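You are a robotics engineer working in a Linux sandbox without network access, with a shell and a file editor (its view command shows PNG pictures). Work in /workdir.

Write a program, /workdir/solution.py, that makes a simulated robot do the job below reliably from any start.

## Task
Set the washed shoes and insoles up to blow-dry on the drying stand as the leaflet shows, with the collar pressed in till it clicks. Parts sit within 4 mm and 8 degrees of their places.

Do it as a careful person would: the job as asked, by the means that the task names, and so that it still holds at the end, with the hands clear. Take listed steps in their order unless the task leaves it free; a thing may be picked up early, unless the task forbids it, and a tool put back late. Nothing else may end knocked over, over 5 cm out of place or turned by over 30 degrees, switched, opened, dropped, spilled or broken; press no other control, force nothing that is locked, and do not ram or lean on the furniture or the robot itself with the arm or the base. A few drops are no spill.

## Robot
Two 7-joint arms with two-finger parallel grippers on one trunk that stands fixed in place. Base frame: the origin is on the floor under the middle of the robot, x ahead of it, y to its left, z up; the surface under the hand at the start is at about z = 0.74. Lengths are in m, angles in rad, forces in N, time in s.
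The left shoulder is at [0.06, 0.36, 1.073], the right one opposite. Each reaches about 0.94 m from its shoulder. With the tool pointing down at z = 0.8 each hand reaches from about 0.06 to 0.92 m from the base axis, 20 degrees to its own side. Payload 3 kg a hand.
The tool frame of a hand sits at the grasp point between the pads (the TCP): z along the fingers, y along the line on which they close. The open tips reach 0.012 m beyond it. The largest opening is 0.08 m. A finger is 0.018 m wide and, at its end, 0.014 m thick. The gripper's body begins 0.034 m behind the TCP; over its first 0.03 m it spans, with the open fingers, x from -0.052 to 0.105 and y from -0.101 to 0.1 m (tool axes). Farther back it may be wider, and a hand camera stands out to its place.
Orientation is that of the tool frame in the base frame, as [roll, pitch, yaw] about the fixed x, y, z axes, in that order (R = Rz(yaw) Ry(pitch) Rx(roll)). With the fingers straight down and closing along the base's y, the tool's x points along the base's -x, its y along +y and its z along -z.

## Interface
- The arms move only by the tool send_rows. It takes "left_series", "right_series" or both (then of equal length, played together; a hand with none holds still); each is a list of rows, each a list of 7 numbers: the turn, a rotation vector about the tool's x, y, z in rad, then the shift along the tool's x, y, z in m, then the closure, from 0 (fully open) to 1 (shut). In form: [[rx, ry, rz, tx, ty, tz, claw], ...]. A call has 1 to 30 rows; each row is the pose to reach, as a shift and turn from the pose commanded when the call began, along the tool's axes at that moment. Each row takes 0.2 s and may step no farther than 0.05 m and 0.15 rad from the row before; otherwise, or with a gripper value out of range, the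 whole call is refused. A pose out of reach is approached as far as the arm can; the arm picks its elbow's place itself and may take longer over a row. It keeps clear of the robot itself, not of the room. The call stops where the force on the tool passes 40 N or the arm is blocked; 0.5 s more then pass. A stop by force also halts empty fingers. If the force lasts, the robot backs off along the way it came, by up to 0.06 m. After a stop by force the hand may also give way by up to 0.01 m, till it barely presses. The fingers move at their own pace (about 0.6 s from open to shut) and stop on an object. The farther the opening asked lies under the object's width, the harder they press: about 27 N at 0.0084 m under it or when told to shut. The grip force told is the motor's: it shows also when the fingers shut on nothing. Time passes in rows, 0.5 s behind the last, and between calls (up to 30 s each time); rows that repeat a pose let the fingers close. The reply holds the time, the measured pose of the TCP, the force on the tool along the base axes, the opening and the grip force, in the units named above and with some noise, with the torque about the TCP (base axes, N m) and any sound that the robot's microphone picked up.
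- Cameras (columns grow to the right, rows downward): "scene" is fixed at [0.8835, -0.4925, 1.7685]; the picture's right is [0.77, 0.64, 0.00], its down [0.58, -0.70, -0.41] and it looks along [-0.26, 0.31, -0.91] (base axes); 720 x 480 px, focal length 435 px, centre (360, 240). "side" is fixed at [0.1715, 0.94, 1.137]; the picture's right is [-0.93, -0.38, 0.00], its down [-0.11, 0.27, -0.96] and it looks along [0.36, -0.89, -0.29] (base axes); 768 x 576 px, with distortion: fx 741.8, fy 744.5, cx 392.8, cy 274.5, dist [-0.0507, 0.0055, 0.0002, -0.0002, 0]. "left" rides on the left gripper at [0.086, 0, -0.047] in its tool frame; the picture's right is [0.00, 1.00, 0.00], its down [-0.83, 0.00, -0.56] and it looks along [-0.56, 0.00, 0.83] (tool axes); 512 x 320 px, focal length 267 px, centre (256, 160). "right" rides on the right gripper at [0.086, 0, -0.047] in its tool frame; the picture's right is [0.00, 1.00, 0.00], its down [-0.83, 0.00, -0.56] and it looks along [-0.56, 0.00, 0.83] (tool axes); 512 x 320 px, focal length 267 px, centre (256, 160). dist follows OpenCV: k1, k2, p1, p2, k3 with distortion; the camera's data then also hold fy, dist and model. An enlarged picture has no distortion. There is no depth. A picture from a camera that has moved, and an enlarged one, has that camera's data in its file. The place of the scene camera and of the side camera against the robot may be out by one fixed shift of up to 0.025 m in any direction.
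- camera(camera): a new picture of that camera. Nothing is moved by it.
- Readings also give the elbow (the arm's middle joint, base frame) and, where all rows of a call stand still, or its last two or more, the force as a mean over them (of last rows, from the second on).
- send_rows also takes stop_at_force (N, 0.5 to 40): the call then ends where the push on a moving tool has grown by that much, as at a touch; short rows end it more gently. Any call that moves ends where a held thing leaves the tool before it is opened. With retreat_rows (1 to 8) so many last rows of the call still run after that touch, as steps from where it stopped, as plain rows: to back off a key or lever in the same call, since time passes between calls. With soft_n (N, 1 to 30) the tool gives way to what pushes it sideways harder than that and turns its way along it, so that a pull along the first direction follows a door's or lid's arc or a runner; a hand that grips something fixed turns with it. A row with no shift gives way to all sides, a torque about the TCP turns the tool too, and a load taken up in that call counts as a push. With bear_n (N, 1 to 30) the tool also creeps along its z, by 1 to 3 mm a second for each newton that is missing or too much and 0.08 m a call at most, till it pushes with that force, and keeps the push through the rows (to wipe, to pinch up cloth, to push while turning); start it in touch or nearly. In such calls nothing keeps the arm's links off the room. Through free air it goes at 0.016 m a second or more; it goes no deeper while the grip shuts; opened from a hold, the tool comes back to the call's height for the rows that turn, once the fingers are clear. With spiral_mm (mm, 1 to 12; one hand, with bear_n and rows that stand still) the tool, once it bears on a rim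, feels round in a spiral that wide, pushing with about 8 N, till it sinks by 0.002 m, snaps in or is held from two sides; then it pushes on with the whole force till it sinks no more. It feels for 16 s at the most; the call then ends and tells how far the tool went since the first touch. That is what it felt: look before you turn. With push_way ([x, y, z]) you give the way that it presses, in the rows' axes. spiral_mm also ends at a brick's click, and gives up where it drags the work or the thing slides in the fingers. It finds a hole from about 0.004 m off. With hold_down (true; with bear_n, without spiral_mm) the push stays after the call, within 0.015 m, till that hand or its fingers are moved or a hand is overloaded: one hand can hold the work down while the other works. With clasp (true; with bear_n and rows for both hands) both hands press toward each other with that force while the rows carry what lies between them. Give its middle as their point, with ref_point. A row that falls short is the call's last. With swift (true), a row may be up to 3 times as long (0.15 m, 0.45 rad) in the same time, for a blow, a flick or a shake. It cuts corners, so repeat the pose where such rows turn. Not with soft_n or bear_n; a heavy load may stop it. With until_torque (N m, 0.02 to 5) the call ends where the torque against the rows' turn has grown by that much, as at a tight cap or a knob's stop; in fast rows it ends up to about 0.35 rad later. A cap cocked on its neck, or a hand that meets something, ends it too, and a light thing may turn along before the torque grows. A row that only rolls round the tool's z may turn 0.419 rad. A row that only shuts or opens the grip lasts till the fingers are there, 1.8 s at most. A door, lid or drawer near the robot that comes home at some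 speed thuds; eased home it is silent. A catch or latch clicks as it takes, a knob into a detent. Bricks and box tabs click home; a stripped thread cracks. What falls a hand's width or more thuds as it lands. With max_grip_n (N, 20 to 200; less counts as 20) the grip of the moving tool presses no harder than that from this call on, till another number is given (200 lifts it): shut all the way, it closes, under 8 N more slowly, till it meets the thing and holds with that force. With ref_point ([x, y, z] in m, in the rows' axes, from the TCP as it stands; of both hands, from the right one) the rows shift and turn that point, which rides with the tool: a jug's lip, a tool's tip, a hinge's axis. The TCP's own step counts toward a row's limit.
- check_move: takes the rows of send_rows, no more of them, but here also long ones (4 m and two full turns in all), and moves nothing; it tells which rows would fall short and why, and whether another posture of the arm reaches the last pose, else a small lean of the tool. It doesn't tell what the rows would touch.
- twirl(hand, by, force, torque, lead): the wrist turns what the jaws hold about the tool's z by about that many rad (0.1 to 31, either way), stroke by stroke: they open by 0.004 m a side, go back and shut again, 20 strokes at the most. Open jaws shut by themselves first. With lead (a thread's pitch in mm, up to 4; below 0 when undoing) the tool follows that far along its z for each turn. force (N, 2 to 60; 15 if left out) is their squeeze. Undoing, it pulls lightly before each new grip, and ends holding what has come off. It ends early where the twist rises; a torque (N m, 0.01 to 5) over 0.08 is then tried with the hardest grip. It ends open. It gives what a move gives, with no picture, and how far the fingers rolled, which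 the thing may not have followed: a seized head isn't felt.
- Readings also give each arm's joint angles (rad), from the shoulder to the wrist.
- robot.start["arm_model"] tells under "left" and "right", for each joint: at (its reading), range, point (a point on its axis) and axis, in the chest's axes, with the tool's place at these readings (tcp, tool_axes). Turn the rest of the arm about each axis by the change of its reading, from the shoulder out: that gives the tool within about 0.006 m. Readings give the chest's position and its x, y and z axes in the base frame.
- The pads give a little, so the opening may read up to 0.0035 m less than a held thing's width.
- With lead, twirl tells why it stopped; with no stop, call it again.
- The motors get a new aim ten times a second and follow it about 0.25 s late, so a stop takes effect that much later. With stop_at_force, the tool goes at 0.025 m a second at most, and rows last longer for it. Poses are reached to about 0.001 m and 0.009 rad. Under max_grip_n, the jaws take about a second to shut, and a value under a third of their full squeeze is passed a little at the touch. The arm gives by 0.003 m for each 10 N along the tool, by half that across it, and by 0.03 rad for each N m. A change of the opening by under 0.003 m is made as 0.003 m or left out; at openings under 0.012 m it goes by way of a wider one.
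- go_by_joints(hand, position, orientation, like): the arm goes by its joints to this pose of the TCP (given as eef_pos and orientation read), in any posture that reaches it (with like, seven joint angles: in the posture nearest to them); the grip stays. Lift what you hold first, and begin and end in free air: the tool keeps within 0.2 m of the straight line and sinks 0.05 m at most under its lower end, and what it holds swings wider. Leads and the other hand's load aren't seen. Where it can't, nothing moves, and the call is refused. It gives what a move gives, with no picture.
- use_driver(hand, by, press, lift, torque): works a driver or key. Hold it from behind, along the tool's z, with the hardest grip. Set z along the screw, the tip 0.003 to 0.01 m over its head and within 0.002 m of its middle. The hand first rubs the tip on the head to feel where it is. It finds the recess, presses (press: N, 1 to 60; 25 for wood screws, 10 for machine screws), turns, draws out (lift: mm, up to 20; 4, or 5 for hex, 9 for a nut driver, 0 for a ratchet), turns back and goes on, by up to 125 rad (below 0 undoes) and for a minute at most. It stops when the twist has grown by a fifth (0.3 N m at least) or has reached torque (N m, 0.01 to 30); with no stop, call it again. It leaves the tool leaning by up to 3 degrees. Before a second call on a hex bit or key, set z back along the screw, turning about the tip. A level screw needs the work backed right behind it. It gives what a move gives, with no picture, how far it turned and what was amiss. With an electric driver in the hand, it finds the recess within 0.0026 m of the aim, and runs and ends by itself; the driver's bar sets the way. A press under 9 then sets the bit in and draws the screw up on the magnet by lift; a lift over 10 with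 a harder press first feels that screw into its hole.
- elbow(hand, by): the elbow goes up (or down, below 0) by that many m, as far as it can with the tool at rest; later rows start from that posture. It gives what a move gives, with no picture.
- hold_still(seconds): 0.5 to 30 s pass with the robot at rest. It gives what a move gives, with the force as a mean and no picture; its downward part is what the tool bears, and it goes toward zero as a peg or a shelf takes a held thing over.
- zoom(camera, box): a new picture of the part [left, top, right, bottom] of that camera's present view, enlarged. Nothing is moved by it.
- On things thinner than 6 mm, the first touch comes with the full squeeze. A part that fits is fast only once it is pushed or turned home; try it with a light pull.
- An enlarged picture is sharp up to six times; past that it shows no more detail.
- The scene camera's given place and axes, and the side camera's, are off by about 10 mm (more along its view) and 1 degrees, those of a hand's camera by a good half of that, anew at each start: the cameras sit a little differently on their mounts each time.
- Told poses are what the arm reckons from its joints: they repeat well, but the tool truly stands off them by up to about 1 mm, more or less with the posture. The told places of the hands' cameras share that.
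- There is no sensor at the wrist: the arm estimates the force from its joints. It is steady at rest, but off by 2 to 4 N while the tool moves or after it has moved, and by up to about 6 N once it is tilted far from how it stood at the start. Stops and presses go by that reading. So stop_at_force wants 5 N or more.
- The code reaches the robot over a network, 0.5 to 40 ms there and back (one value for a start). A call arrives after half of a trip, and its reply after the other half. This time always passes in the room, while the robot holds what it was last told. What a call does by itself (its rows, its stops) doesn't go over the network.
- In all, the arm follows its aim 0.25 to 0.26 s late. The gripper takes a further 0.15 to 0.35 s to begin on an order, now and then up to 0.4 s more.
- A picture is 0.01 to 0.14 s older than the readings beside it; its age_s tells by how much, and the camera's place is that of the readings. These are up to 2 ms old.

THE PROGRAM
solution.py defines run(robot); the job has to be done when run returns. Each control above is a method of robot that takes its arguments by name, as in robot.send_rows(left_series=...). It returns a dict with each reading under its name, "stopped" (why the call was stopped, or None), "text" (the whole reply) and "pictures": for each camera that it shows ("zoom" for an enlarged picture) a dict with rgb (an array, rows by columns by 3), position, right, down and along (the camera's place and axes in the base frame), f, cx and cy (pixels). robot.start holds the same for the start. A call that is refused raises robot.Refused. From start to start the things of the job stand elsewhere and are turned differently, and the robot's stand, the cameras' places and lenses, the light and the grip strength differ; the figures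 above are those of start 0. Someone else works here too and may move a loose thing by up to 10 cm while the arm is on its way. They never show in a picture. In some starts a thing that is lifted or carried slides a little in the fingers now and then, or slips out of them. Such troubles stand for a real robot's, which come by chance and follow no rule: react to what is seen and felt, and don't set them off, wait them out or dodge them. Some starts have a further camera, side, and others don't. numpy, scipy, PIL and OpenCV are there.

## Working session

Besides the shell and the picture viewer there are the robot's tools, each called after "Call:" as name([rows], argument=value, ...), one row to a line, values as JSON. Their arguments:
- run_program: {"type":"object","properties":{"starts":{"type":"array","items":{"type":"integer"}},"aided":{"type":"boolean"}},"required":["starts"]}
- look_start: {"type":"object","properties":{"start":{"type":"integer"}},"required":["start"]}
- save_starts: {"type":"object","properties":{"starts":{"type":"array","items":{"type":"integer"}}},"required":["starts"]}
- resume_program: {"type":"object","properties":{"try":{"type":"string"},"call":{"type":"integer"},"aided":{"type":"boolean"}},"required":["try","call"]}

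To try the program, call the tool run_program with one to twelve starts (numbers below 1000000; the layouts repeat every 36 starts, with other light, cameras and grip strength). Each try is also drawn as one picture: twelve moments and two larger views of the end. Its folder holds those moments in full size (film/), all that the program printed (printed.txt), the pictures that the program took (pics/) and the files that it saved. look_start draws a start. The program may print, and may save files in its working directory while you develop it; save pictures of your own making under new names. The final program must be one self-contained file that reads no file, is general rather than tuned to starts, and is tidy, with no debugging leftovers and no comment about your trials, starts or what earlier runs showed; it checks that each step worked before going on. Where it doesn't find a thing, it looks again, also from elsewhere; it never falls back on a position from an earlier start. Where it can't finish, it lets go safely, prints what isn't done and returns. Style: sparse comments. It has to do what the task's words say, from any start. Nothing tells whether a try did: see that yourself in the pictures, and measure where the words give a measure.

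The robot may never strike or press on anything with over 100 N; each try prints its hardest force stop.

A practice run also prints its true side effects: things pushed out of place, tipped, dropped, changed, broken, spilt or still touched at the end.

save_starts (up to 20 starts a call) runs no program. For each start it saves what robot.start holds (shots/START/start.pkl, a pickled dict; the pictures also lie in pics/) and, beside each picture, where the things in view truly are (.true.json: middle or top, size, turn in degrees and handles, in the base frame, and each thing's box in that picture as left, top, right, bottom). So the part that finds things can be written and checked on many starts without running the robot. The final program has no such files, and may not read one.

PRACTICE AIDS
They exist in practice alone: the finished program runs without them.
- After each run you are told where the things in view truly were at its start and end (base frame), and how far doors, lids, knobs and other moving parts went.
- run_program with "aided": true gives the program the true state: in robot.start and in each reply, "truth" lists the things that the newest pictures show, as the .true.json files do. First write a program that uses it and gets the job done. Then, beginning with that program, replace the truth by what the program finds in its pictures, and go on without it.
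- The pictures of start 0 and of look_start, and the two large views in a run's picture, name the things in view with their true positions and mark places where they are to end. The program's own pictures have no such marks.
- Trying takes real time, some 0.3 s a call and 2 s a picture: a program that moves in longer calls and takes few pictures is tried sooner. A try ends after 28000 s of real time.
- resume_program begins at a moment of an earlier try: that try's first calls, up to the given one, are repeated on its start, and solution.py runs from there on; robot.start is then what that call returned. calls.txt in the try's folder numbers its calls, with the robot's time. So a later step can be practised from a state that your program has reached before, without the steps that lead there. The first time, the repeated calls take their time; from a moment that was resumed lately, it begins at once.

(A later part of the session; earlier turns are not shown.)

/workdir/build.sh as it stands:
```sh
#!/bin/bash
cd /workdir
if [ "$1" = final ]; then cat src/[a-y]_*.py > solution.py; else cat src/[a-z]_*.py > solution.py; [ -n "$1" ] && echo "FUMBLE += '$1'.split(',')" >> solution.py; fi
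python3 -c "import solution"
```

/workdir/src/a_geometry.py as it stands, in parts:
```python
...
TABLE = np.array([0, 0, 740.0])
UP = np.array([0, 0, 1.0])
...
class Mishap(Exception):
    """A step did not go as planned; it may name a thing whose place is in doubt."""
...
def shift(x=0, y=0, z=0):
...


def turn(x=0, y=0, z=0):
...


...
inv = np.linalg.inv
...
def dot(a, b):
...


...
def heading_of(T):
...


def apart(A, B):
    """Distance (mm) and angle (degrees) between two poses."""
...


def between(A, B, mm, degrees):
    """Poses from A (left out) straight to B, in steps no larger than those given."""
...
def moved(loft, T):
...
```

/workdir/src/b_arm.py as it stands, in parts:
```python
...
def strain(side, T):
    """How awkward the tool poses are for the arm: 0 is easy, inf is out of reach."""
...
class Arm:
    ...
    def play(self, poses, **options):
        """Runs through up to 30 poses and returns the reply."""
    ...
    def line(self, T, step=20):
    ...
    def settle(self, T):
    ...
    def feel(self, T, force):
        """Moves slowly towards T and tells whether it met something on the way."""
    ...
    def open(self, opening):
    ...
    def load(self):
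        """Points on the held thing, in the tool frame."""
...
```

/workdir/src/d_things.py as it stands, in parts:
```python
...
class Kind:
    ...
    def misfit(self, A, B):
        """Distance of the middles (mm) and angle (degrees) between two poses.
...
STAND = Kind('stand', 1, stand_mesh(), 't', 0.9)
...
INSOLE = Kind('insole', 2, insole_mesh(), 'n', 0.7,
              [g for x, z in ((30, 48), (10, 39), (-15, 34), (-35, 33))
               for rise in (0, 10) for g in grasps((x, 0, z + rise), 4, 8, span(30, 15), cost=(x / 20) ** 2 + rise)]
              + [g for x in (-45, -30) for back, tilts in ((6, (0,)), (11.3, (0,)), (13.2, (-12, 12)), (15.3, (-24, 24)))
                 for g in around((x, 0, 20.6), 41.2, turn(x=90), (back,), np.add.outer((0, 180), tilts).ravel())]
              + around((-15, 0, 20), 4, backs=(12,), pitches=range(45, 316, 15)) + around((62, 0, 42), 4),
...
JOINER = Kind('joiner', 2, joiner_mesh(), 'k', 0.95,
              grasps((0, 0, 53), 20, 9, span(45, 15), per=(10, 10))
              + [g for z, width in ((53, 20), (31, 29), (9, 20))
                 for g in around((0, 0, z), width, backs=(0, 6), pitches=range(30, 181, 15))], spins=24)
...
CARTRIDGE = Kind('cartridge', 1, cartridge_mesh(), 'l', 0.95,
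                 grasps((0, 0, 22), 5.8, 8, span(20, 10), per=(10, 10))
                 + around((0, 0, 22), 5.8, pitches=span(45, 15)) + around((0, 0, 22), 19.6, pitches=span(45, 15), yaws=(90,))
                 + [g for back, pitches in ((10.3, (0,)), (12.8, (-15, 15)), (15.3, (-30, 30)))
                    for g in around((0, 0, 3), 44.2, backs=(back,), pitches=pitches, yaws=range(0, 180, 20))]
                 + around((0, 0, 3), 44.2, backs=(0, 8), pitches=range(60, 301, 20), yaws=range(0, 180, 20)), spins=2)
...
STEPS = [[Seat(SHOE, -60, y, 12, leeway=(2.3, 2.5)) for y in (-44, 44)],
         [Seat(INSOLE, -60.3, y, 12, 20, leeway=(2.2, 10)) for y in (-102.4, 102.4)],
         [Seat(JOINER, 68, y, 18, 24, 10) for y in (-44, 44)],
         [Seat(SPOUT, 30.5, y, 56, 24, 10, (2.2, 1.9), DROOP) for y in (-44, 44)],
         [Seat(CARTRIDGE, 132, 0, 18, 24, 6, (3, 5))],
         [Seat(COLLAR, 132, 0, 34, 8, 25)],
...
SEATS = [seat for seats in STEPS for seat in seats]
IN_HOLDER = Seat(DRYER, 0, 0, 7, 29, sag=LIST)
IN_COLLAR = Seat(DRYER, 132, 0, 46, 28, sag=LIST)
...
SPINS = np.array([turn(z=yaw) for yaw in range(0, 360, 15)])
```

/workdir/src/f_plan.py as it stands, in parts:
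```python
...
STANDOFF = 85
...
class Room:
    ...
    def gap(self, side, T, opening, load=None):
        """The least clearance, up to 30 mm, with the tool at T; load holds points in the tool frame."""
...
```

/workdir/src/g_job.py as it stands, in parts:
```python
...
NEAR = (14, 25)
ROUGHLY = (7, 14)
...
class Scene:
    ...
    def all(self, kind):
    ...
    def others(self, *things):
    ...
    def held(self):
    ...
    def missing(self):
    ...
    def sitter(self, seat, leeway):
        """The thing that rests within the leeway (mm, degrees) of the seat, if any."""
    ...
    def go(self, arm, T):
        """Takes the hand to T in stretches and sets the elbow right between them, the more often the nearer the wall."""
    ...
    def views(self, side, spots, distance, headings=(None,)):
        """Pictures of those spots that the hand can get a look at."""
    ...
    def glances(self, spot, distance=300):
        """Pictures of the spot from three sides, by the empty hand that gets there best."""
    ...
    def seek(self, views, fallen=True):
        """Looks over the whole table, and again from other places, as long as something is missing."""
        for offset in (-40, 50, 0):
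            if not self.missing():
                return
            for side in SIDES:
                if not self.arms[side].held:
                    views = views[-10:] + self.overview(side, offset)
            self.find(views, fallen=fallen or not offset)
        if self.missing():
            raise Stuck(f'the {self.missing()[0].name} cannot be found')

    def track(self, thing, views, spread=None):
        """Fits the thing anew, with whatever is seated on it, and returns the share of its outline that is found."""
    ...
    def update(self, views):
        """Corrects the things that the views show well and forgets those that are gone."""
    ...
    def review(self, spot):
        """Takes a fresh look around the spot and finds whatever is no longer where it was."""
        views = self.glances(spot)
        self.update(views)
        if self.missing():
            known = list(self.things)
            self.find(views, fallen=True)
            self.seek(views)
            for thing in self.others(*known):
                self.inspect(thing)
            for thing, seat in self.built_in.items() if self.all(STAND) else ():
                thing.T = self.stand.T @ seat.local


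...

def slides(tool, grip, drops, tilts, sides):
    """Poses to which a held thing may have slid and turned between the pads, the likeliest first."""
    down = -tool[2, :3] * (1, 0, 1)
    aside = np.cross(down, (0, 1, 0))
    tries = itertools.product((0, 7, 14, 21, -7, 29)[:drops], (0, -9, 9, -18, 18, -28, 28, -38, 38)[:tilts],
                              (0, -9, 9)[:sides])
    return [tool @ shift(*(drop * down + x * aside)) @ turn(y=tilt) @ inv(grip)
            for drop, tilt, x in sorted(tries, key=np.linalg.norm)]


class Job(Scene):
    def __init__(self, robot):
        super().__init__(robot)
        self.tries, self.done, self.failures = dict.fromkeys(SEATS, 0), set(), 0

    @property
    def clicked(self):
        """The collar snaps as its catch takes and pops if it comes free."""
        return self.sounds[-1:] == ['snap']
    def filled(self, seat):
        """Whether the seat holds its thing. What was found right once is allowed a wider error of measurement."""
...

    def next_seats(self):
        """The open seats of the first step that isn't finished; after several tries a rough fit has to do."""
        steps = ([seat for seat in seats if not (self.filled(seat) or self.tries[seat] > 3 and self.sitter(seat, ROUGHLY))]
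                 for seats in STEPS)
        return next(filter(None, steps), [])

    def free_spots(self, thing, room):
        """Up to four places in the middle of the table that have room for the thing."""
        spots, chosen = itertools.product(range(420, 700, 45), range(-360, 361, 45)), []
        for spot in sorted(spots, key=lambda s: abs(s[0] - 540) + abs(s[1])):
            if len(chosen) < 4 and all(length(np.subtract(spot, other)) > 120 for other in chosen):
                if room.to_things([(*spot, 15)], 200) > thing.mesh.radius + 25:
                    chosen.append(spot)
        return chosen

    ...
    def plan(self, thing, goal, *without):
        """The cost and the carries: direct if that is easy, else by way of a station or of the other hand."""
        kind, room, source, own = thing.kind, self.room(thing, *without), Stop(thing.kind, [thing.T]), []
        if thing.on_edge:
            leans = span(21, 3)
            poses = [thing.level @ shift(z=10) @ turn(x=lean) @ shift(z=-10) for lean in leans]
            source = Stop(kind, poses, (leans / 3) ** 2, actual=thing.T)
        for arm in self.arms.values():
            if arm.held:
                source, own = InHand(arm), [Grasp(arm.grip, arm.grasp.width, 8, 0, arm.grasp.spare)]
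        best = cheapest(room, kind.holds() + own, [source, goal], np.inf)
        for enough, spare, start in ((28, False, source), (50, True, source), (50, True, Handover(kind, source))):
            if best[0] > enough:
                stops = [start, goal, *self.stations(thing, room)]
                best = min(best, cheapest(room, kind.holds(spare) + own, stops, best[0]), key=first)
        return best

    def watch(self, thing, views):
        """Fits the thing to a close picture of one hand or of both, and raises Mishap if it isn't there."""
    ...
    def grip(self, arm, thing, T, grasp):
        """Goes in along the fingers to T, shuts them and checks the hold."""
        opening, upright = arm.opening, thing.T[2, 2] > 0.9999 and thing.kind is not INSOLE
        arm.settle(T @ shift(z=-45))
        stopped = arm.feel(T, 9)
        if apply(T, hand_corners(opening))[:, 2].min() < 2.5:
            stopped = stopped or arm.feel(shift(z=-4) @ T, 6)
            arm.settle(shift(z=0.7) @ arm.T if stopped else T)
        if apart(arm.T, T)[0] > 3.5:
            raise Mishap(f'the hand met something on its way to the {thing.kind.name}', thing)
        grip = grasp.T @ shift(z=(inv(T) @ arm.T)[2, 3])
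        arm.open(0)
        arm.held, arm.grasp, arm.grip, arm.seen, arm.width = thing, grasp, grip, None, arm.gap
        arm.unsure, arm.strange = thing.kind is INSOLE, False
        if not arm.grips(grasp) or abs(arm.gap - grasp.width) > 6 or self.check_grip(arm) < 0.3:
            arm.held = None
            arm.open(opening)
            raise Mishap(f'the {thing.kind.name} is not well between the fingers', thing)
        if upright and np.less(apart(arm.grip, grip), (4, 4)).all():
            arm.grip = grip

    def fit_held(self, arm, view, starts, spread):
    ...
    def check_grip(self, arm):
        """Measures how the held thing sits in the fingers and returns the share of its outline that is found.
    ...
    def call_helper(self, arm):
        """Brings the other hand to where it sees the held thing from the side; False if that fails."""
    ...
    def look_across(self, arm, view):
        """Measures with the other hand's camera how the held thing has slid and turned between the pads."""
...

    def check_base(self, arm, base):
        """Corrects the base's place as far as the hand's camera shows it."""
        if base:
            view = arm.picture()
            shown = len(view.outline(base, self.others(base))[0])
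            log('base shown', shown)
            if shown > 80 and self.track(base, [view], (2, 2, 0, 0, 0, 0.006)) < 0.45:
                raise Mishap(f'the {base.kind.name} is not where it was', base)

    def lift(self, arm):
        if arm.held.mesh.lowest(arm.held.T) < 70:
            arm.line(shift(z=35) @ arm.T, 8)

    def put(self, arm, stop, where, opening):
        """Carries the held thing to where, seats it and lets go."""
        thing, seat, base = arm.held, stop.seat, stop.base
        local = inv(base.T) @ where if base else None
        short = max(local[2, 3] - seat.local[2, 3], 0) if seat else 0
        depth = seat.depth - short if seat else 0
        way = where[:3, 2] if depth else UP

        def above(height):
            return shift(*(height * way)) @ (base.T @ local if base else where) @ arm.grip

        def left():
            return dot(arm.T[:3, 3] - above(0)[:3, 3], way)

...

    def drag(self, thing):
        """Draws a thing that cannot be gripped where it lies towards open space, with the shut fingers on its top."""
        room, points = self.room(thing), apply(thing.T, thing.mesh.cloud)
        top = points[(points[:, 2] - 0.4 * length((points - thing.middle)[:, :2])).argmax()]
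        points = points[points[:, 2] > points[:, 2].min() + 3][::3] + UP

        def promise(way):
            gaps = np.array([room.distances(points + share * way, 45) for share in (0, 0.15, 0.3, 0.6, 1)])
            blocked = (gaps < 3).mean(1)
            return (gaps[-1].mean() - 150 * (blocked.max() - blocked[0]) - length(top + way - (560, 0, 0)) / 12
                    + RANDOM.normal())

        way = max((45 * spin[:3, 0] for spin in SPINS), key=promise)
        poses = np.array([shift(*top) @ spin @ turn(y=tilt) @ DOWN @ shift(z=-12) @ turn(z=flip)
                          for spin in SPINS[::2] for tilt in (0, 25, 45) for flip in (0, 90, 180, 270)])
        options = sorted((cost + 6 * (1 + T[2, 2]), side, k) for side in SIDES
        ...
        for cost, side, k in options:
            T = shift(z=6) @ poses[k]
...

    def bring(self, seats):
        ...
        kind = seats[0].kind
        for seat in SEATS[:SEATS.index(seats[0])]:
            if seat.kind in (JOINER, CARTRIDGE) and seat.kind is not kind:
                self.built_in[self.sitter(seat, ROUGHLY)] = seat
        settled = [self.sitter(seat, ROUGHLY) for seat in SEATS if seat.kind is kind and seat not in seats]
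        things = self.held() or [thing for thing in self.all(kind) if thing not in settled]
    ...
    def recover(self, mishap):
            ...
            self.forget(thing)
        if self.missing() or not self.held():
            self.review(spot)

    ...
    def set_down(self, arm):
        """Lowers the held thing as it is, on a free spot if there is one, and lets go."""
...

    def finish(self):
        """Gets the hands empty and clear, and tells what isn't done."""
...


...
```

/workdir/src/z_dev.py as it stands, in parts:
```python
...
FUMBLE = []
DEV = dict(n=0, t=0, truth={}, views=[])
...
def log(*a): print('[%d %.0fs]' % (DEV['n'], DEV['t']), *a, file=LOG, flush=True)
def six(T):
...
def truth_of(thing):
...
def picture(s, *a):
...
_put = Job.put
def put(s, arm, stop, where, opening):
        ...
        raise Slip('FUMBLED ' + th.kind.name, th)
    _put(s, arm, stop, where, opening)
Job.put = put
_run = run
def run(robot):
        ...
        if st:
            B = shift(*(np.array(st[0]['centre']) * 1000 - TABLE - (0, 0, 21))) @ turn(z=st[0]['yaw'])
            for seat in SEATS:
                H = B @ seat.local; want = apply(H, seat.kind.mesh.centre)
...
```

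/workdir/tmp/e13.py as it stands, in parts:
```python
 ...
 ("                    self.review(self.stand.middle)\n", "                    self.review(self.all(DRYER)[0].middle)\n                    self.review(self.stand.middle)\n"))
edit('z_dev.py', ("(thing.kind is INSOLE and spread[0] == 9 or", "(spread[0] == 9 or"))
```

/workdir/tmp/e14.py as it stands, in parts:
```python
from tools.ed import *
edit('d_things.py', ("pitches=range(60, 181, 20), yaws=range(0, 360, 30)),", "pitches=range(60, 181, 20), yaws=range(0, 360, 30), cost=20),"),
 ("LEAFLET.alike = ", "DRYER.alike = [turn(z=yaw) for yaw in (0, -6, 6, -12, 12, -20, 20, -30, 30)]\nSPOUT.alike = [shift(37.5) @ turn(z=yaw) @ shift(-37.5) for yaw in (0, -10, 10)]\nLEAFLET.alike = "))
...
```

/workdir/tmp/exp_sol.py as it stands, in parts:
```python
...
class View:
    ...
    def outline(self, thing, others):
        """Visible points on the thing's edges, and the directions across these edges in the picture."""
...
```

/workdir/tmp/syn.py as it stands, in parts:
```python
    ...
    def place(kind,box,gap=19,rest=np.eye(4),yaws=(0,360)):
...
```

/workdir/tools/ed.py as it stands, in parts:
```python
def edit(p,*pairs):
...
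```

```bash
cd /workdir; cat > tmp/t1.py <<'EOF'
import pickle,numpy as np
D=pickle.load(open('runs/047_start42/views.pkl','rb'))
for d in D:
    if 450<=d['n']<=496 and d['truth']: print(d['n'],d['side'],[(t['name'][:9],np.round(np.array(t['centre'])*1e3).tolist(),t['tilt']) for t in d['truth'] if t['name'] in('air spout','pipe joiner') and t['centre'][1]>-0.2])
EOF
./py tmp/t1.py; for f in runs/04[1-7]_*/log.txt; do awk -v f=$f '/TAKE/{k=$5; g=""; a=0; t=$0} / grip /{g=$0; sub(/.*q /,"",g)} /across/{a=1} /touch: left/{if ($5>5 && k!="shoe") {tt=$5; aa=a; pend=1}} /does not go down/{print substr(f,6,3) "_" substr(f,15,2),k,"helper",aa,"touch",tt,g}' $f; done | cut -c1-120 | uniq | awk '!s[$1 $2]++'
```

```text
450 left [('pipe join', [743.0, 61.0, 789.0], 0), ('air spout', [629.0, -154.0, 768.0], 0), ('pipe join', [832.0, 61.0, 789.0], 0)]
452 left [('pipe join', [743.0, 61.0, 789.0], 0), ('air spout', [629.0, -154.0, 768.0], 0), ('pipe join', [832.0, 61.0, 789.0], 0)]
459 left [('pipe join', [743.0, 61.0, 789.0], 0), ('air spout', [629.0, -154.0, 769.0], 0), ('pipe join', [832.0, 61.0, 789.0], 0)]
465 left [('pipe join', [743.0, 61.0, 789.0], 0), ('air spout', [832.0, 98.0, 881.0], 5), ('pipe join', [832.0, 61.0, 789.0], 0)]
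466 left [('pipe join', [743.0, 61.0, 789.0], 0), ('air spout', [832.0, 98.0, 881.0], 5), ('pipe join', [832.0, 61.0, 789.0], 0)]
471 left [('pipe join', [743.0, 61.0, 789.0], 0), ('air spout', [831.0, 99.0, 857.0], 5), ('pipe join', [832.0, 61.0, 789.0], 0)]
472 left [('pipe join', [743.0, 61.0, 789.0], 0), ('air spout', [831.0, 99.0, 857.0], 5), ('pipe join', [832.0, 61.0, 789.0], 0)]
478 left [('pipe join', [743.0, 61.0, 789.0], 0), ('air spout', [832.0, 98.0, 846.0], 5), ('pipe join', [832.0, 61.0, 789.0], 0)]
483 left [('pipe join', [743.0, 61.0, 789.0], 0), ('air spout', [831.0, 98.0, 881.0], 7), ('pipe join', [831.0, 77.0, 799.0], 53)]
484 left [('pipe join', [743.0, 61.0, 789.0], 0), ('air spout', [831.0, 98.0, 880.0], 7), ('pipe join', [831.0, 77.0, 799.0], 53)]
496 right [('pipe join', [743.0, 61.0, 789.0], 0), ('air spout', [831.0, 99.0, 880.0], 7), ('pipe join', [831.0, 77.0, 799.0], 53)]
041_43 joiner helper 1 touch 24.7 0.93 delta [-0.7  0.1  1.2  0.1  0.3 -0. ]
041_57 spout helper 0 touch 22.8 0.92 delta [ 1.   0.1 -0.3 -0.  -0.7  0.3]
042_42 dryer helper 1 touch 27.2 
042_45 insole helper 1 touch 20.4 0.99 delta [-0.  -0.1  0.  -0.  -0.  -0. ]
042_50 spout helper 0 touch 26.3 0.85 delta [-0.5 -0.2  0.9 -0.2 -1.1  0.1]
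043_49 dryer helper 1 touch 28.0 
043_50 dryer helper 1 touch 27.2 
043_54 dryer helper 0 touch 29.0 0.95 delta [ 0.1 -0.1 -0.4 -0.8  0.1  0.1]
047_42 spout helper 0 touch 24.6 0.86 delta [ 2.  -0.  -0.7  0.2 -4.5  0.1]
047_42 dryer helper 1 touch 27.7 
047_58 dryer helper 0 touch 28.4 0.96 delta [ 1.3 -0.  -0.5 -0.2  0.  -0.2]
```

```bash
cd /workdir; for f in runs/04[1-7]_*/log.txt; do awk -v f=$f '/TAKE/{k=$5; g=""; a=0; done=0} / grip /{if(g==""){g=$0; sub(/.*q /,"",g)}} /across/{a=1} /touch: left/{if (!done && k!="shoe" && k!="insole") {n[k " helper" a]++; if ($5>5) m[k " helper" a]++; done=1}} END{for (x in n) print x, n[x], m[x]+0}' $f; done | awk '{n[$1" "$2]+=$3; m[$1" "$2]+=$4} END{for(x in n) print x, m[x] "/" n[x], "hit the rim"}' | sort; grep -c . runs/047_start42/log.txt; sed -n '/def check_grip/,/def call_helper/p' src/g_job.py | head -14; grep -n "class Mishap" -A22 src/a_geometry.py src/b_arm.py | head -40
```

```text
cartridge helper0 3/43 hit the rim
cartridge helper1 0/1 hit the rim
collar helper0 5/42 hit the rim
dryer helper0 4/48 hit the rim
dryer helper1 13/37 hit the rim
joiner helper0 9/84 hit the rim
joiner helper1 1/1 hit the rim
spout helper0 23/123 hit the rim
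spout helper1 1/11 hit the rim
1657
    def check_grip(self, arm):
        """Measures how the held thing sits in the fingers and returns the share of its outline that is found.

        After the first time only a clear slide counts.
        """
        thing = arm.held
        if thing.kind is DRYER and arm.grasp.close:
            arm.unsure = True
            return 1
        view, edge_on = arm.picture(thing), thing.kind is INSOLE and arm.grasp.width < 6
        if arm.seen is None or edge_on:
            spread = (0, 1, 0, 0, 0, 0) if edge_on else (2, 1, 2, 0.01, 0.06, 0.01)
            found, arm.grip = self.fit_held(arm, view, [arm.T @ inv(arm.grip)], spread)
            arm.seen = arm.grip
src/a_geometry.py:23:class Mishap(Exception):
src/a_geometry.py-24-    """A step did not go as planned; it may name a thing whose place is in doubt."""
src/a_geometry.py-25-
src/a_geometry.py-26-    def __init__(self, text, thing=None):
src/a_geometry.py-27-        super().__init__(text)
src/a_geometry.py-28-        self.thing = thing
src/a_geometry.py-29-
src/a_geometry.py-30-
src/a_geometry.py-31-class Slip(Mishap):
src/a_geometry.py-32-    """A thing has left the fingers."""
src/a_geometry.py-33-
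src/a_geometry.py-34-
src/a_geometry.py-35-class Stuck(Exception):
src/a_geometry.py-36-    """The job cannot go on."""
src/a_geometry.py-37-
src/a_geometry.py-38-
src/a_geometry.py-39-# ---------------------------------------------------------------- poses
src/a_geometry.py-40-
src/a_geometry.py-41-def pose(rotation, position):
src/a_geometry.py-42-    T = np.eye(4)
src/a_geometry.py-43-    T[:3, :3], T[:3, 3] = rotation, position
src/a_geometry.py-44-    return T
src/a_geometry.py-45-
```

```bash
cd /workdir; for r in 047_start58 043_start49 043_start50 043_start54 042_start42; do echo == $r; n=$(grep -n "dryer does not go down" runs/$r/log.txt | head -1 | cut -d: -f1); head -$((n+22)) runs/$r/log.txt | tail -60 | grep -E "TAKE|across|touch:|bear:|spiral:|MISHAP|ADOPT|placed|regrip" | tail -16 | cut -c1-150; done
```

```text
== 047_start58
[606 788s] regrip 0.97 0.98 [-0.1 -0.   0.1 -0.   0.1 -0.5]
[612 792s] regrip 0.97 0.98 [-0.1 -0.   0.1 -0.   0.1 -0.6]
[617 797s] touch: left 28.4
[618 797s] regrip 0.97 0.98 [-0.1 -0.   0.1 -0.   0.7 -0.5]
[619 799s] bear: left 28.2 off [-1.3 -0.4 -0.   0.  -0.5 -0. ]
[620 816s]   SPIRAL ['the left tool went since the first touch: [-0.0016, 0.0008, -0.0002]']
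[620 816s] spiral: left 27.9 off [-0.2 -1.5 -0.  -0.4 -0.5 -0.7]
[621 817s] MISHAP the dryer does not go down into its place
[624 818s] regrip 0.51 0.97 [-0.1 -0.   0.   0.3  3.1 -0.4]
[624 818s] ADOPT
[630 828s] across dryer 0.8 [ 2.   0.   0.4 -0.   0.3  0. ] truth-est [-2.   0.7 -0.7] tilt 4/4
[636 838s] regrip 0.76 0.97 [-0.7 -0.  -0.9 -0.3 -0.1 -0.4]
[636 838s] ADOPT
[637 838s] across dryer 0.82 [ 1.5 -0.   0.7 -0.   0.1  0. ] truth-est [-0.8  0.6 -0.8] tilt 0/0
[642 850s] touch: left 0.5
[648 856s] placed [ 0.5  0.   0.7  0.2 -1.2 -0.7] [2.  1.4] truth-est [-0.8  0.6 -0.6] tilt 1/1
== 043_start49
[511 682s] ADOPT
[512 682s] across dryer 0.85 [ 0.1  0.   1.2 -0.   0.5 -0. ] truth-est [-0.5  0.6 -0.3] tilt 0/1
[517 691s] touch: left 28.0
[518 691s] regrip 0.84 0.9 [-0.   0.  -1.1  0.2 -1.6 -0.3]
[519 691s] across dryer 0.87 [ 0.1  0.   0.5  0.  -1.1 -0. ] truth-est [-1.7  1.  -0.6] tilt 1/0
[520 697s] bear: left 27.1 off [ 1.1  0.4 -0.   0.1 -1.   0.2]
[521 714s]   SPIRAL ['the left tool went since the first touch: [-0.0014, 0.0015, 0.0001]']
[521 714s] spiral: left 27.0 off [-0.6 -0.7  0.1 -0.8 -0.9 -0.6]
[522 715s] MISHAP the dryer does not go down into its place
[530 724s] regrip 0.74 0.86 [ 0.2  0.3 -1.8  1.6 -2.   0. ]
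[530 724s] ADOPT
[536 734s] across dryer 0.84 [-0.1 -0.   1.2  0.   0.3 -0. ] truth-est [-0.8  0.2 -0.4] tilt 2/2
[542 743s] regrip 0.84 0.85 [ 0.  -0.  -1.1  0.  -0.5 -0. ]
[543 743s] across dryer 0.81 [-0.4  0.   0.5 -0.  -0.2 -0. ] truth-est [-0.8  0.5  0.4] tilt 0/0
[548 755s] touch: left 0.2
[554 761s] placed [-0.3 -0.3  0.2  0.3  1.   0.4] [1.1 1.1] truth-est [-0.9 -0.7  0.7] tilt 2/3
== 043_start50
[499 675s] across dryer 0.76 [-2.  -0.   0.8  0.   0.2  0. ] truth-est [ 0.4  0.6 -0.8] tilt 0/0
[505 683s] across dryer 0.77 [-0.3 -0.  -0.5  0.  -0.1 -0. ] truth-est [-0.1 -0.5  1.3] tilt 0/0
[510 692s] touch: left 27.2
[511 692s] across dryer 0.79 [-0.2 -0.  -0.4  0.  -0.3 -0. ] truth-est [-0.1  0.3  1.3] tilt 0/0
[512 698s] bear: left 27.1 off [0.  0.6 0.2 0.3 0.1 0. ]
[513 715s]   SPIRAL ['the right tool went since the first touch: [-0.0029, 0.0021, -0.0011]']
[513 715s] spiral: left 26.1 off [ 0.  -1.6  3.5 -1.1 -0.4 -0.4]
[514 716s] MISHAP the dryer does not go down into its place
[525 736s] across dryer 0.75 [ 0.7  0.   0.   0.  -2.9 -0. ] truth-est [-0.4 -0.2  2. ] tilt 3/0
[531 744s] across dryer 0.8 [ 0.2  0.  -0.9  0.  -0.  -0. ] truth-est [ 0.4 -0.8  0.9] tilt 0/0
[536 753s] touch: left 11.0
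[537 753s] across dryer 0.84 [ 0.5 -0.  -0.8 -0.  -0.4 -0. ] truth-est [ 0.1 -0.3  1.1] tilt 1/0
[538 760s] bear: left 11.4 off [ 0.  -0.4 -0.3  0.2 -0.4 -0.5]
[539 776s]   SPIRAL ['the right tool went since the first touch: [-0.0027, -0.0007, -0.0014]']
[539 776s] spiral: left 9.9 off [ 0.1 -3.3 -1.1  0.5 -0.2 -0.2]
[540 777s] MISHAP the dryer does not go down into its place
== 043_start54
[587 787s] bear: left 28.2 off [ 0.4  0.6 -0.  -0.   4.4  0.5]
[588 804s]   SPIRAL ['the left tool went since the first touch: [0.0003, 0.0028, 0.0]']
[588 804s] spiral: left 28.1 off [ 2.7 -0.  -0.2 -0.1  4.1  0.1]
[589 805s] MISHAP the dryer does not go down into its place
[592 806s] regrip 0.97 0.99 [-0.  -0.  -0.1  0.2 -0.6  0.4]
[597 816s] across dryer 0.78 [-2.   0.   0.  -0.  -0.2  0. ] truth-est [ 0.1 -1.9 -0.2] tilt 1/0
[603 824s] regrip 0.6 0.99 [ 1.9  0.  -0.1  0.2 -0.3  0.4]
[603 824s] ADOPT
[604 824s] across dryer 0.79 [-2.1  0.  -0.3 -0.  -0.   0. ] truth-est [-0.4 -1.3  0. ] tilt 0/1
[609 834s] touch: left 29.2
[610 834s] regrip 0.36 0.98 [2.1 0.  0.3 0.  0.6 0.2]
[610 834s] ADOPT
[611 834s] across dryer 0.82 [-2.4  0.  -0.2 -0.  -0.   0. ] truth-est [ 0.1 -1.  -0.1] tilt 1/1
[612 841s] bear: left 28.9 off [-0.3  0.2  0.   0.3  0.5  0.1]
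[613 847s]   SPIRAL ['the left tool went since the first touch: [0.0006, -0.0017, -0.0275]', 'stopped in row 8 (left hand): it sank and bears again, o
[613 847s] spiral: left 1.2 off [-1.5  1.   0.1  0.7  0.7  0.1]
== 042_start42
[632 798s] TAKE left dryer grasp [  0.   0.  65. 100.  90.   0.] opening 69.5 tool [ 394.6  -55.7   25.2    3.9    5.1 -151.1]
[655 828s] across dryer 0.89 [ 0.5 -0.  -0.1  0.   0.  -0. ] truth-est [-0.6 -0.1  0.8] tilt 0/0
[661 836s] across dryer 0.93 [ 0.7 -0.  -0.1  0.   0.1 -0. ] truth-est [ 0.2 -0.4  1.3] tilt 0/0
[666 842s] touch: left 27.2
[667 842s] across dryer 0.93 [ 1.4  0.  -0.1  0.  -0.2 -0. ] truth-est [0.5 0.3 1. ] tilt 0/0
[668 844s] bear: left 28.6 off [-0.   0.4  0.5 -0.2 -0.2 -0.1]
[669 860s]   SPIRAL ['the left tool went since the first touch: [-0.0039, 0.0048, -0.0009]', 'stops so far: 1']
[669 860s] spiral: left 27.8 off [ 0.  -5.9 -0.1  0.1 -0.3 -0.3]
[670 862s] MISHAP the dryer does not go down into its place
[683 878s] across dryer 0.93 [ 0.1  0.  -1.2  0.  -3.3  0. ] truth-est [-0.  -0.3 -0.4] tilt 3/0
[689 882s] across dryer 0.92 [ 0.6 -0.   0.6  0.   0.1  0. ] truth-est [-0.1  0.3  0.3] tilt 0/0
[694 888s] touch: left 25.6
[695 888s] across dryer 0.9 [1.9 0.  0.6 0.  0.1 0. ] truth-est [0.1 0.3 0.6] tilt 0/0
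[696 893s] bear: left 9.6 off [-0.1 -0.5  0.9 -0.3  0.2 -0. ]
[697 910s]   SPIRAL ['the left tool went since the first touch: [-0.0005, 0.0013, -0.0004]', 'stops so far: 1']
[697 910s] spiral: left 1.7 off [-0.1 -1.4  1.6 -0.5 -0.1  0. ]
```

```bash
cd /workdir; cp -r src bak/src10; cat > tmp/e1.py <<'EOF'
from tools.ed import *
edit('a_geometry.py',('''class Stuck(Exception):''','''class Jam(Mishap):
    """A held thing has run into something, which may have moved."""


class Stuck(Exception):'''))
edit('d_things.py',("IN_HOLDER = ","COVERS = dict(zip(STEPS[2] + STEPS[4], STEPS[3] + STEPS[5]))\nIN_HOLDER = "))
cut('g_job.py',"    def put(self, arm, stop, where, opening):","    def drag(self, thing):",'')
edit('g_job.py',("class Job(Scene):",'''class Placing:
    """One attempt to carry the held thing to where and to leave it there.

    short is how far that pose lies above the seat, and depth how far the thing is then sunk in.
    watched tells whether the other hand has a view from the side; it is None until that hand is called.
    """

    def __init__(self, job, arm, stop, where):
        self.job, self.arm, self.thing, self.seat, self.base = job, arm, arm.held, stop.seat, stop.base
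        self.local, self.watched = inv(self.frame) @ where, None
        self.short = max(self.local[2, 3] - stop.seat.local[2, 3], 0) if stop.seat else 0
        self.depth = stop.seat.depth - self.short if stop.seat else 0
        self.way = where[:3, 2] if self.depth else UP

    @property
    def frame(self):
        return self.base.T if self.base else np.eye(4)

    def above(self, height):
        return shift(*(height * self.way)) @ self.frame @ self.local @ self.arm.grip

    @property
    def left(self):
        return dot(self.arm.T[:3, 3] - self.above(0)[:3, 3], self.way)

    def check_room(self):
        arm, T = self.arm, self.above(0)
        if self.job.room(self.thing).gap(arm.side, T, arm.gap) < -2 or np.isinf(strain(arm.side, T)):
            raise Mishap(f'the {self.thing.kind.name} has turned too far in the fingers')

    def check_base(self):
        """Corrects the base's place as far as the hand's camera shows it."""
        base = self.base
        if base:
            view = self.arm.picture()
            shown = len(view.outline(base, self.job.others(base))[0])
            if shown > 80 and self.job.track(base, [view], (2, 2, 0, 0, 0, 0.006)) < 0.45:
                raise Mishap(f'the {base.kind.name} is not where it was', base)

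    def side_view(self):
        """The other hand's picture. An insole is free along its slot, so the slot is measured in it as well."""
        view = self.arm.partner.picture(self.thing, 35)
        if self.thing.kind is INSOLE:
            self.job.track(self.base, [view], (2, 0, 0, 0, 0, 0))
        return view

    def measure(self):
        self.job.check_grip(self.arm)
        if self.arm.unsure and self.watched is None:
            self.watched = self.job.call_helper(self.arm)
        if self.watched:
            self.job.look_across(self.arm, self.side_view())
        self.check_room()

    def bear(self, force, **options):
        self.arm.play([self.arm.T] * 8, bear_n=force, push_way=(-self.way @ self.arm.T[:3, :3]).tolist(), **options)

    def rise(self, by):
        self.arm.line(shift(*(by * self.way)) @ self.arm.T, 8)

    def aim(self, height):
        self.check_base()
        self.measure()
        if self.arm.feel(self.above(height), 12):
            raise Jam(f'the {self.thing.kind.name} met something on its way down')
        self.arm.settle(self.above(height))

    def lower(self):
        """Feels its way down, giving way to the sides where it sticks; True if the thing has arrived."""
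        self.arm.feel(self.above(0 if self.short > 1 else -3), 7)
        log('touch: left', round(self.left, 1))
        if self.left > 3:
            self.measure()
        before = np.inf
        while self.depth and 5 < self.left < before - 2:
            before = self.left
            self.bear(9, soft_n=5)
            log('bear: left', round(self.left, 1), 'off', six(inv(self.above(self.left)) @ self.arm.T))
        return abs(self.left) < (6 if self.depth else 9)

    def realign(self):
        """Lines the thing up anew as the other hand sees it, but does not pull out what has entered and may cling."""
        if self.left > self.depth - 4:
            self.rise(4)
        self.arm.unsure = True
        self.check_base()
        self.measure()
        self.arm.feel(self.above(self.left), 15)
        return self.lower()

    def tap_about(self):
        """Dabs the thing down round about the aim until it slips off the rim into its place."""
        rim, centre = self.left, self.local
        for offset in TAPS if rim > self.depth - 4 else ():
            self.rise(rim + 2.5 - self.left)
            self.local = shift(*offset * (self.thing.kind is not INSOLE, 1)) @ centre
            self.arm.line(self.above(rim + 2.5))
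            self.arm.play(between(self.arm.T, self.above(rim - 5), 1.5, 3), stop_at_force=6)
            log('tap', offset, round(self.left, 1))
            if self.left < rim - 3.5:
                return self.lower()
        return False

    def sink(self):
        """An insole that went in leaning may jump when let go, so it is straightened and lowered if there is room."""
        arm, home, room = self.arm, self.frame @ self.seat.local, self.job.room(self.thing)
        lean = np.degrees(np.arcsin((inv(home) @ self.thing.T)[2, 1]))
        for rise, angle in itertools.product((0, 2, 4), np.linspace(np.copysign(5.5, lean), lean, 4)):
            T = home @ shift(z=10 + rise) @ turn(x=angle) @ shift(z=-10) @ arm.grip
            if np.isfinite(strain(arm.side, T)) and room.gap(arm.side, T, arm.gap) > 0:
                log('SINK', rise, angle)
                arm.feel(T, 9)
                return

    def carry(self):
        arm, thing, depth = self.arm, self.thing, self.depth
        self.job.aim = arm.side, self.above(0)
        self.check_room()
        if np.less(apart(thing.T, self.frame @ self.local), NEAR).all() and self.left < 4:
            arm.settle(shift(z=2) @ arm.T)
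            heights = [2]
        else:
            self.job.lift(arm)
            self.job.go(arm, self.above(depth + 35))
            heights = [depth + 12, depth + (12 if thing.kind is INSOLE else 5)]
        try:
            for height in heights:
                self.aim(height)
            if not (self.lower() or depth and (self.realign() or self.tap_about())):
                raise Jam(f'the {thing.kind.name} does not go down into its place')
        except Mishap:
            if arm.held and self.left < depth + 20:
                self.rise(depth + 20 - self.left)
            raise

    def release(self, opening):
        """Presses the thing home, lets go and looks at how it sits."""
        arm, thing, seat = self.arm, self.thing, self.seat
        if seat and seat.push > 7:
            self.bear(seat.push)
        if seat in SEATS[-2:] and not self.job.clicked:
            self.bear(30)
        if self.short > 1 and thing.kind is INSOLE:
            self.sink()
        log('put: left', round(self.left, 1))
        arm.held = None
        thing.T = self.frame @ (seat.local @ turn(z=heading_of(self.local)) @ seat.sag if seat else self.local)
        arm.open(min(opening, arm.gap + 12))
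        arm.line(arm.T @ shift(z=-STANDOFF), 12)
        self.check_base()
        self.job.watch(thing, [arm.picture(thing), self.side_view()] if self.watched else [arm.picture(thing)])
        if seat: log('placed', six(inv(self.frame @ seat.local @ seat.sag) @ thing.T), np.round(thing.kind.misfit(thing.T, self.frame @ seat.local @ seat.sag), 1), truth_of(thing))


class Job(Scene):'''),
("    def drag(self, thing):",'''    def put(self, arm, stop, where, opening):
        placing = Placing(self, arm, stop, where)
        placing.carry()
        placing.release(opening)

    def drag(self, thing):'''),
("def slides(tool,","""TAPS = [radius * spin[:2, 1] for radius, step in ((1.9, 4), (3.7, 3)) for spin in SPINS[::step]]


def slides(tool,"""),
("""        if upright and np.less(apart(arm.grip, grip), (4, 4)).all():
            arm.grip = grip
""","""        if upright:
            arm.unsure |= max(apart(arm.grip, grip)) > 4
            arm.grip, thing.T = grip, arm.T @ inv(grip)
"""),
("""        views = self.glances(spot)
        self.update(views)
""","""        if not self.missing():
            self.built_in = {thing: seat for thing, seat in self.built_in.items() if self.sitter(COVERS[seat], NEAR)}
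        views = self.glances(spot)
        self.update(views)
"""),
("""        for seat in SEATS[:SEATS.index(seats[0])]:
            if seat.kind in (JOINER, CARTRIDGE) and seat.kind is not kind:
                self.built_in[self.sitter(seat, ROUGHLY)] = seat
""","""        for arm in self.arms.values():
            if arm.held and arm.held.kind is not kind:
                self.give_up(arm)
        for seat, cover in COVERS.items():
            if cover.kind is kind and self.sitter(seat, ROUGHLY):
                self.built_in[self.sitter(seat, ROUGHLY)] = seat
"""),
("""                if arm.held:
                    self.set_down(arm)
                    raise Mishap(f'the {kind.name} was not held well enough', thing)
""","""                if arm.held:
                    self.give_up(arm)
"""),
("""    def finish(self):""",'''    def give_up(self, arm):
        thing = arm.held
        self.set_down(arm)
        raise Mishap(f'the {thing.kind.name} had to be set down', thing)

    def finish(self):'''),
("        if self.missing() or not self.held():\n","        if self.missing() or not self.held() or isinstance(mishap, Jam):\n"),
)
cut('g_job.py',"    def check_base(self, arm, base):","    def lift(self, arm):","")
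cut('g_job.py',"    def next_seats(self):","    def free_spots(",'''    def next_seats(self):
        """The open seats of the first unfinished step, or of a held thing's step if it has something to go on.

        After several tries a rough fit has to do.
        """
        steps = [[seat for seat in seats
                  if not (self.filled(seat) or self.tries[seat] > 3 and self.sitter(seat, ROUGHLY))] for seats in STEPS]
        for before, seats in zip([[], *STEPS], steps):
            if seats and seats[0].kind in [thing.kind for thing in self.held()]:
                if all(self.sitter(seat, ROUGHLY) for seat in before):
                    return seats
        return next(filter(None, steps), [])

''')
edit('z_dev.py',("""            B = shift(*(np.array(st[0]['centre']) * 1000 - TABLE - (0, 0, 21))) @ turn(z=st[0]['yaw'])
""","""            c0 = np.array(st[0]['centre']) * 1000 - TABLE - (0, 0, 21); yaw = st[0]['yaw']
            for mine in DEV['job'].all(STAND):
                c0 = c0 + np.clip(mine.T[:3, 3] - c0, -0.3, 0.3); yaw += np.clip((heading_of(mine.T) - yaw + 180) % 360 - 180, -0.5, 0.5)
            B = shift(*c0) @ turn(z=yaw)
"""),
("""    _put(s, arm, stop, where, opening)
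""","""    if th.kind.name + '+' in FUMBLE and stop.seat in SEATS:
        FUMBLE.remove(th.kind.name + '+'); a = np.random.default_rng(int(1e3 * abs(th.T[0, 3]))).uniform(0, 6.28)
        where = shift(2.8 * np.cos(a), 2.8 * np.sin(a)) @ where; log('SKEW', (inv(stop.base.T) @ where)[:2, 3] - stop.seat.local[:2, 3])
    _put(s, arm, stop, where, opening)
"""))
EOF
./py tmp/e1.py; ./build.sh 'joiner+,spout+,cartridge+,collar+,dryer+,insole+'; grep -n "^STAND\|^COLLAR\|^DRYER\|^JOINER" src/d_things.py | cut -c1-80; grep -n "def shift" -A4 src/a_geometry.py
```

```text
93:STAND = Kind('stand', 1, stand_mesh(), 't', 0.9)
107:JOINER = Kind('joiner', 2, joiner_mesh(), 'k', 0.95,
122:COLLAR = Kind('collar', 1, collar_mesh(), 'o', 0.95,
125:DRYER = Kind('dryer', 1, dryer_mesh(), 'p', 0.9,
137:DRYER.alike = [turn(z=yaw) for yaw in (0, -6, 6, -12, 12, -20, 20, -30, 30)]
51:def shift(x=0, y=0, z=0):
52-    return pose(np.eye(3), (x, y, z))
53-
54-
55-def turn(x=0, y=0, z=0):
```

Call:
run_program(starts=[42,58,49,50], aided=true)

```text
start 42: the program ran to its end; ended at 1531 s after 1238 calls; force stops 0; side effects: none; picture: runs/048_start42/film.png
truly, at the start (base frame, m): drying stand middle [0.788, 0.129, 0.761], turned -90.0 degrees; washed green shoe middle [0.615, 0.445, 0.774], turned 117.0 degrees; washed insole middle [0.844, 0.432, 0.782], turned -93.0 degrees; pipe joiner middle [0.701, -0.4, 0.771], turned -39.0 degrees; air spout middle [0.629, -0.154, 0.768], turned 37.0 degrees; washed green shoe middle [0.755, 0.418, 0.774], turned -97.0 degrees; washed insole middle [0.884, 0.43, 0.782], turned -93.0 degrees; pipe joiner middle [0.498, -0.044, 0.771], turned -168.0 degrees; air spout middle [0.789, -0.318, 0.768], turned -76.0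 degrees; scent cartridge middle [0.588, -0.27, 0.751], turned 68.0 degrees; travel hair dryer middle [0.774, -0.105, 0.762], turned 14.0 degrees; dryer collar middle [0.705, -0.27, 0.76], turned -88.0 degrees
truly, at the end (base frame, m): drying stand middle [0.787, 0.129, 0.761], turned -90.0 degrees; washed green shoe middle [0.744, 0.189, 0.786], turned -90.0 degrees; washed insole middle [0.888, 0.188, 0.784], turned -90.0 degrees; pipe joiner middle [0.744, 0.061, 0.789], turned 24.0 degrees; air spout middle [0.832, 0.101, 0.822], turned -91.0 degrees; washed green shoe middle [0.832, 0.189, 0.786], turned -90.0 degrees; washed insole middle [0.684, 0.19, 0.784], turned -90.0 degrees; pipe joiner middle [0.831, 0.062, 0.789], turned -101.0 degrees; air spout middle [0.743, 0.101, 0.822], turned -89.0 degrees; scent cartridge middle [0.788, -0.004, 0.769], turned 90.0 degrees; travel hair dryer middle [0.788, -0.048, 0.855], turned -90.0 degrees; dryer collar middle [0.787, -0.003, 0.794], turned -59.0 degrees
All parts are in place.
sho 1.5/0/0 sho 1.5/0/0 ins 1.1/0/5 ins 1.7/0/5 joi 1.4/0/2 joi 1.4/0/3 spo 3.7/1/4 spo 4.0/-1/4 car 1.6/0/0 col 0.6/0/0 dry 2.7/0/2
real 1001 robot 1531 calls 1237 q3 0.85

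start 58: the program ran to its end; ended at 1182 s after 920 calls; force stops 0; side effects: none; picture: runs/048_start58/film.png
truly, at the start (base frame, m): drying stand middle [0.627, 0.02, 0.761], turned -90.0 degrees; washed green shoe middle [0.417, 0.279, 0.774], turned -109.0 degrees; washed insole middle [0.739, 0.335, 0.782], turned -95.0 degrees; pipe joiner middle [0.477, -0.269, 0.772], turned -118.0 degrees; air spout middle [0.779, -0.092, 0.768], turned -82.0 degrees; washed green shoe middle [0.639, 0.34, 0.774], turned -105.0 degrees; washed insole middle [0.779, 0.332, 0.782], turned -95.0 degrees; pipe joiner middle [0.582, -0.386, 0.771], turned 61.0 degrees; air spout middle [0.411, -0.096, 0.768], turned -78.0 degrees; scent cartridge middle [0.428, -0.193, 0.751], turned 80.0 degrees; travel hair dryer middle [0.462, -0.33, 0.761], turned -23.0 degrees; dryer collar middle [0.835, -0.272, 0.76], turned 100.0 degrees; wooden dryer holder middle [0.738, -0.24, 0.758], turned -90.0 degrees; wooden insole holder middle [0.761, 0.334, 0.76], turned -95.0 degrees
truly, at the end (base frame, m): drying stand middle [0.626, 0.02, 0.761], turned -90.0 degrees; washed green shoe middle [0.671, 0.079, 0.786], turned -91.0 degrees; washed insole middle [0.523, 0.082, 0.784], turned -90.0 degrees; pipe joiner middle [0.582, -0.047, 0.789], turned -34.0 degrees; air spout middle [0.583, -0.007, 0.822], turned -91.0 degrees; washed green shoe middle [0.584, 0.081, 0.786], turned -90.0 degrees; washed insole middle [0.731, 0.08, 0.784], turned -90.0 degrees; pipe joiner middle [0.67, -0.047, 0.789], turned 101.0 degrees; air spout middle [0.671, -0.008, 0.822], turned -91.0 degrees; scent cartridge middle [0.625, -0.111, 0.769], turned 90.0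 degrees; travel hair dryer middle [0.625, -0.157, 0.855], turned -91.0 degrees; dryer collar middle [0.626, -0.112, 0.794], turned 149.0 degrees
All parts are in place.
sho 1.6/0/0 sho 0.8/-1/0 ins 1.6/0/3 ins 2.0/0/5 joi 0.4/0/3 joi 1.0/0/3 spo 3.9/-1/4 spo 3.7/-1/4 car 0.8/0/0 col 0.7/0/0 dry 2.8/-1/3
real 763 robot 1182 calls 919 q3 0.75

start 49: the program ran to its end; ended at 1373 s after 976 calls; force stops 0; side effects: none; picture: runs/048_start49/film.png
truly, at the start (base frame, m): drying stand middle [0.621, 0.084, 0.761], turned 7.0 degrees; washed green shoe middle [0.42, 0.351, 0.774], turned -75.0 degrees; washed insole middle [0.773, 0.367, 0.782], turned -105.0 degrees; pipe joiner middle [0.539, -0.131, 0.771], turned -124.0 degrees; air spout middle [0.524, -0.359, 0.768], turned 97.0 degrees; washed green shoe middle [0.602, 0.352, 0.774], turned -114.0 degrees; washed insole middle [0.812, 0.357, 0.782], turned -105.0 degrees; pipe joiner middle [0.564, -0.454, 0.771], turned 137.0 degrees; air spout middle [0.608, -0.209, 0.768], turned -166.0 degrees; scent cartridge middle [0.388, -0.093, 0.751], turned 48.0 degrees; travel hair dryer middle [0.747, -0.347, 0.761], turned -167.0 degrees; dryer collar middle [0.386, -0.296, 0.76], turned -144.0 degrees; wooden dryer holder middle [0.738, -0.19, 0.758], turned -90.0 degrees; leaflet middle [0.917, 0.03, 0.873], turned -90.0 degrees
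truly, at the end (base frame, m): drying stand middle [0.621, 0.084, 0.761], turned 7.0 degrees; washed green shoe middle [0.567, 0.032, 0.786], turned 7.0 degrees; washed insole middle [0.55, 0.18, 0.784], turned 7.0 degrees; pipe joiner middle [0.693, 0.048, 0.789], turned -117.0 degrees; air spout middle [0.654, 0.043, 0.822], turned 7.0 degrees; washed green shoe middle [0.556, 0.119, 0.786], turned 7.0 degrees; washed insole middle [0.574, -0.026, 0.784], turned 7.0 degrees; pipe joiner middle [0.683, 0.135, 0.789], turned 166.0 degrees; air spout middle [0.644, 0.13, 0.822], turned 8.0 degrees; scent cartridge middle [0.751, 0.1, 0.769], turned -173.0 degrees; travel hair dryer middle [0.796, 0.104, 0.855], turned 7.0 degrees; dryer collar middle [0.752, 0.099, 0.794], turned -127.0 degrees
All parts are in place.
sho 1.0/0/0 sho 1.5/0/0 ins 1.4/0/3 ins 2.3/0/5 joi 0.8/0/3 joi 0.6/0/2 spo 3.6/0/4 spo 3.4/1/4 car 1.3/0/0 col 0.4/0/0 dry 1.9/0/2
real 883 robot 1373 calls 975 q3 0.71

start 50: the program ran to its end; ended at 1560 s after 1141 calls; force stops 0; side effects: none; picture: runs/048_start50/film.png
truly, at the start (base frame, m): drying stand middle [0.563, -0.086, 0.761], turned -20.0 degrees; washed green shoe middle [0.494, 0.156, 0.774], turned 8.0 degrees; washed insole middle [0.721, 0.206, 0.782], turned -88.0 degrees; pipe joiner middle [0.61, -0.558, 0.771], turned -98.0 degrees; air spout middle [0.385, -0.525, 0.768], turned -176.0 degrees; washed green shoe middle [0.582, 0.318, 0.774], turned -44.0 degrees; washed insole middle [0.761, 0.207, 0.782], turned -88.0 degrees; pipe joiner middle [0.679, -0.451, 0.771], turned -70.0 degrees; air spout middle [0.644, -0.352, 0.768], turned -75.0 degrees; scent cartridge middle [0.428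, -0.375, 0.751], turned -133.0 degrees; travel hair dryer middle [0.885, -0.451, 0.762], turned -63.0 degrees; dryer collar middle [0.554, -0.403, 0.76], turned 172.0 degrees; wooden insole holder middle [0.742, 0.207, 0.76], turned -88.0 degrees; leaflet middle [0.917, -0.082, 0.873], turned -88.0 degrees; wooden dryer holder middle [0.738, -0.34, 0.758], turned -90.0 degrees
truly, at the end (base frame, m): drying stand middle [0.564, -0.086, 0.761], turned -20.0 degrees; washed green shoe middle [0.493, -0.107, 0.786], turned -20.0 degrees; washed insole middle [0.471, -0.163, 0.784], turned -20.0 degrees; pipe joiner middle [0.642, -0.069, 0.789], turned -25.0 degrees; air spout middle [0.574, -0.137, 0.822], turned -20.0 degrees; washed green shoe middle [0.523, -0.025, 0.786], turned -20.0 degrees; washed insole middle [0.543, 0.033, 0.784], turned -20.0 degrees; pipe joiner middle [0.611, -0.15, 0.789], turned -75.0 degrees; air spout middle [0.605, -0.054, 0.822], turned -21.0 degrees; scent cartridge middle [0.688, -0.132, 0.769], turned 160.0 degrees; travel hair dryer middle [0.729, -0.147, 0.855], turned -19.0 degrees; dryer collar middle [0.687, -0.132, 0.794], turned -147.0 degrees; wooden dryer holder middle [0.738, -0.34, 0.758], turned -90.0 degrees
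All parts are in place.
sho 0.9/0/0 sho 1.3/0/0 ins 2.3/0/5 ins 2.0/0/5 joi 1.4/0/2 joi 1.3/0/2 spo 4.0/0/4 spo 3.7/-1/4 car 0.8/0/0 col 0.9/0/0 dry 1.9/1/2
real 965 robot 1560 calls 1140 q3 0.79
```

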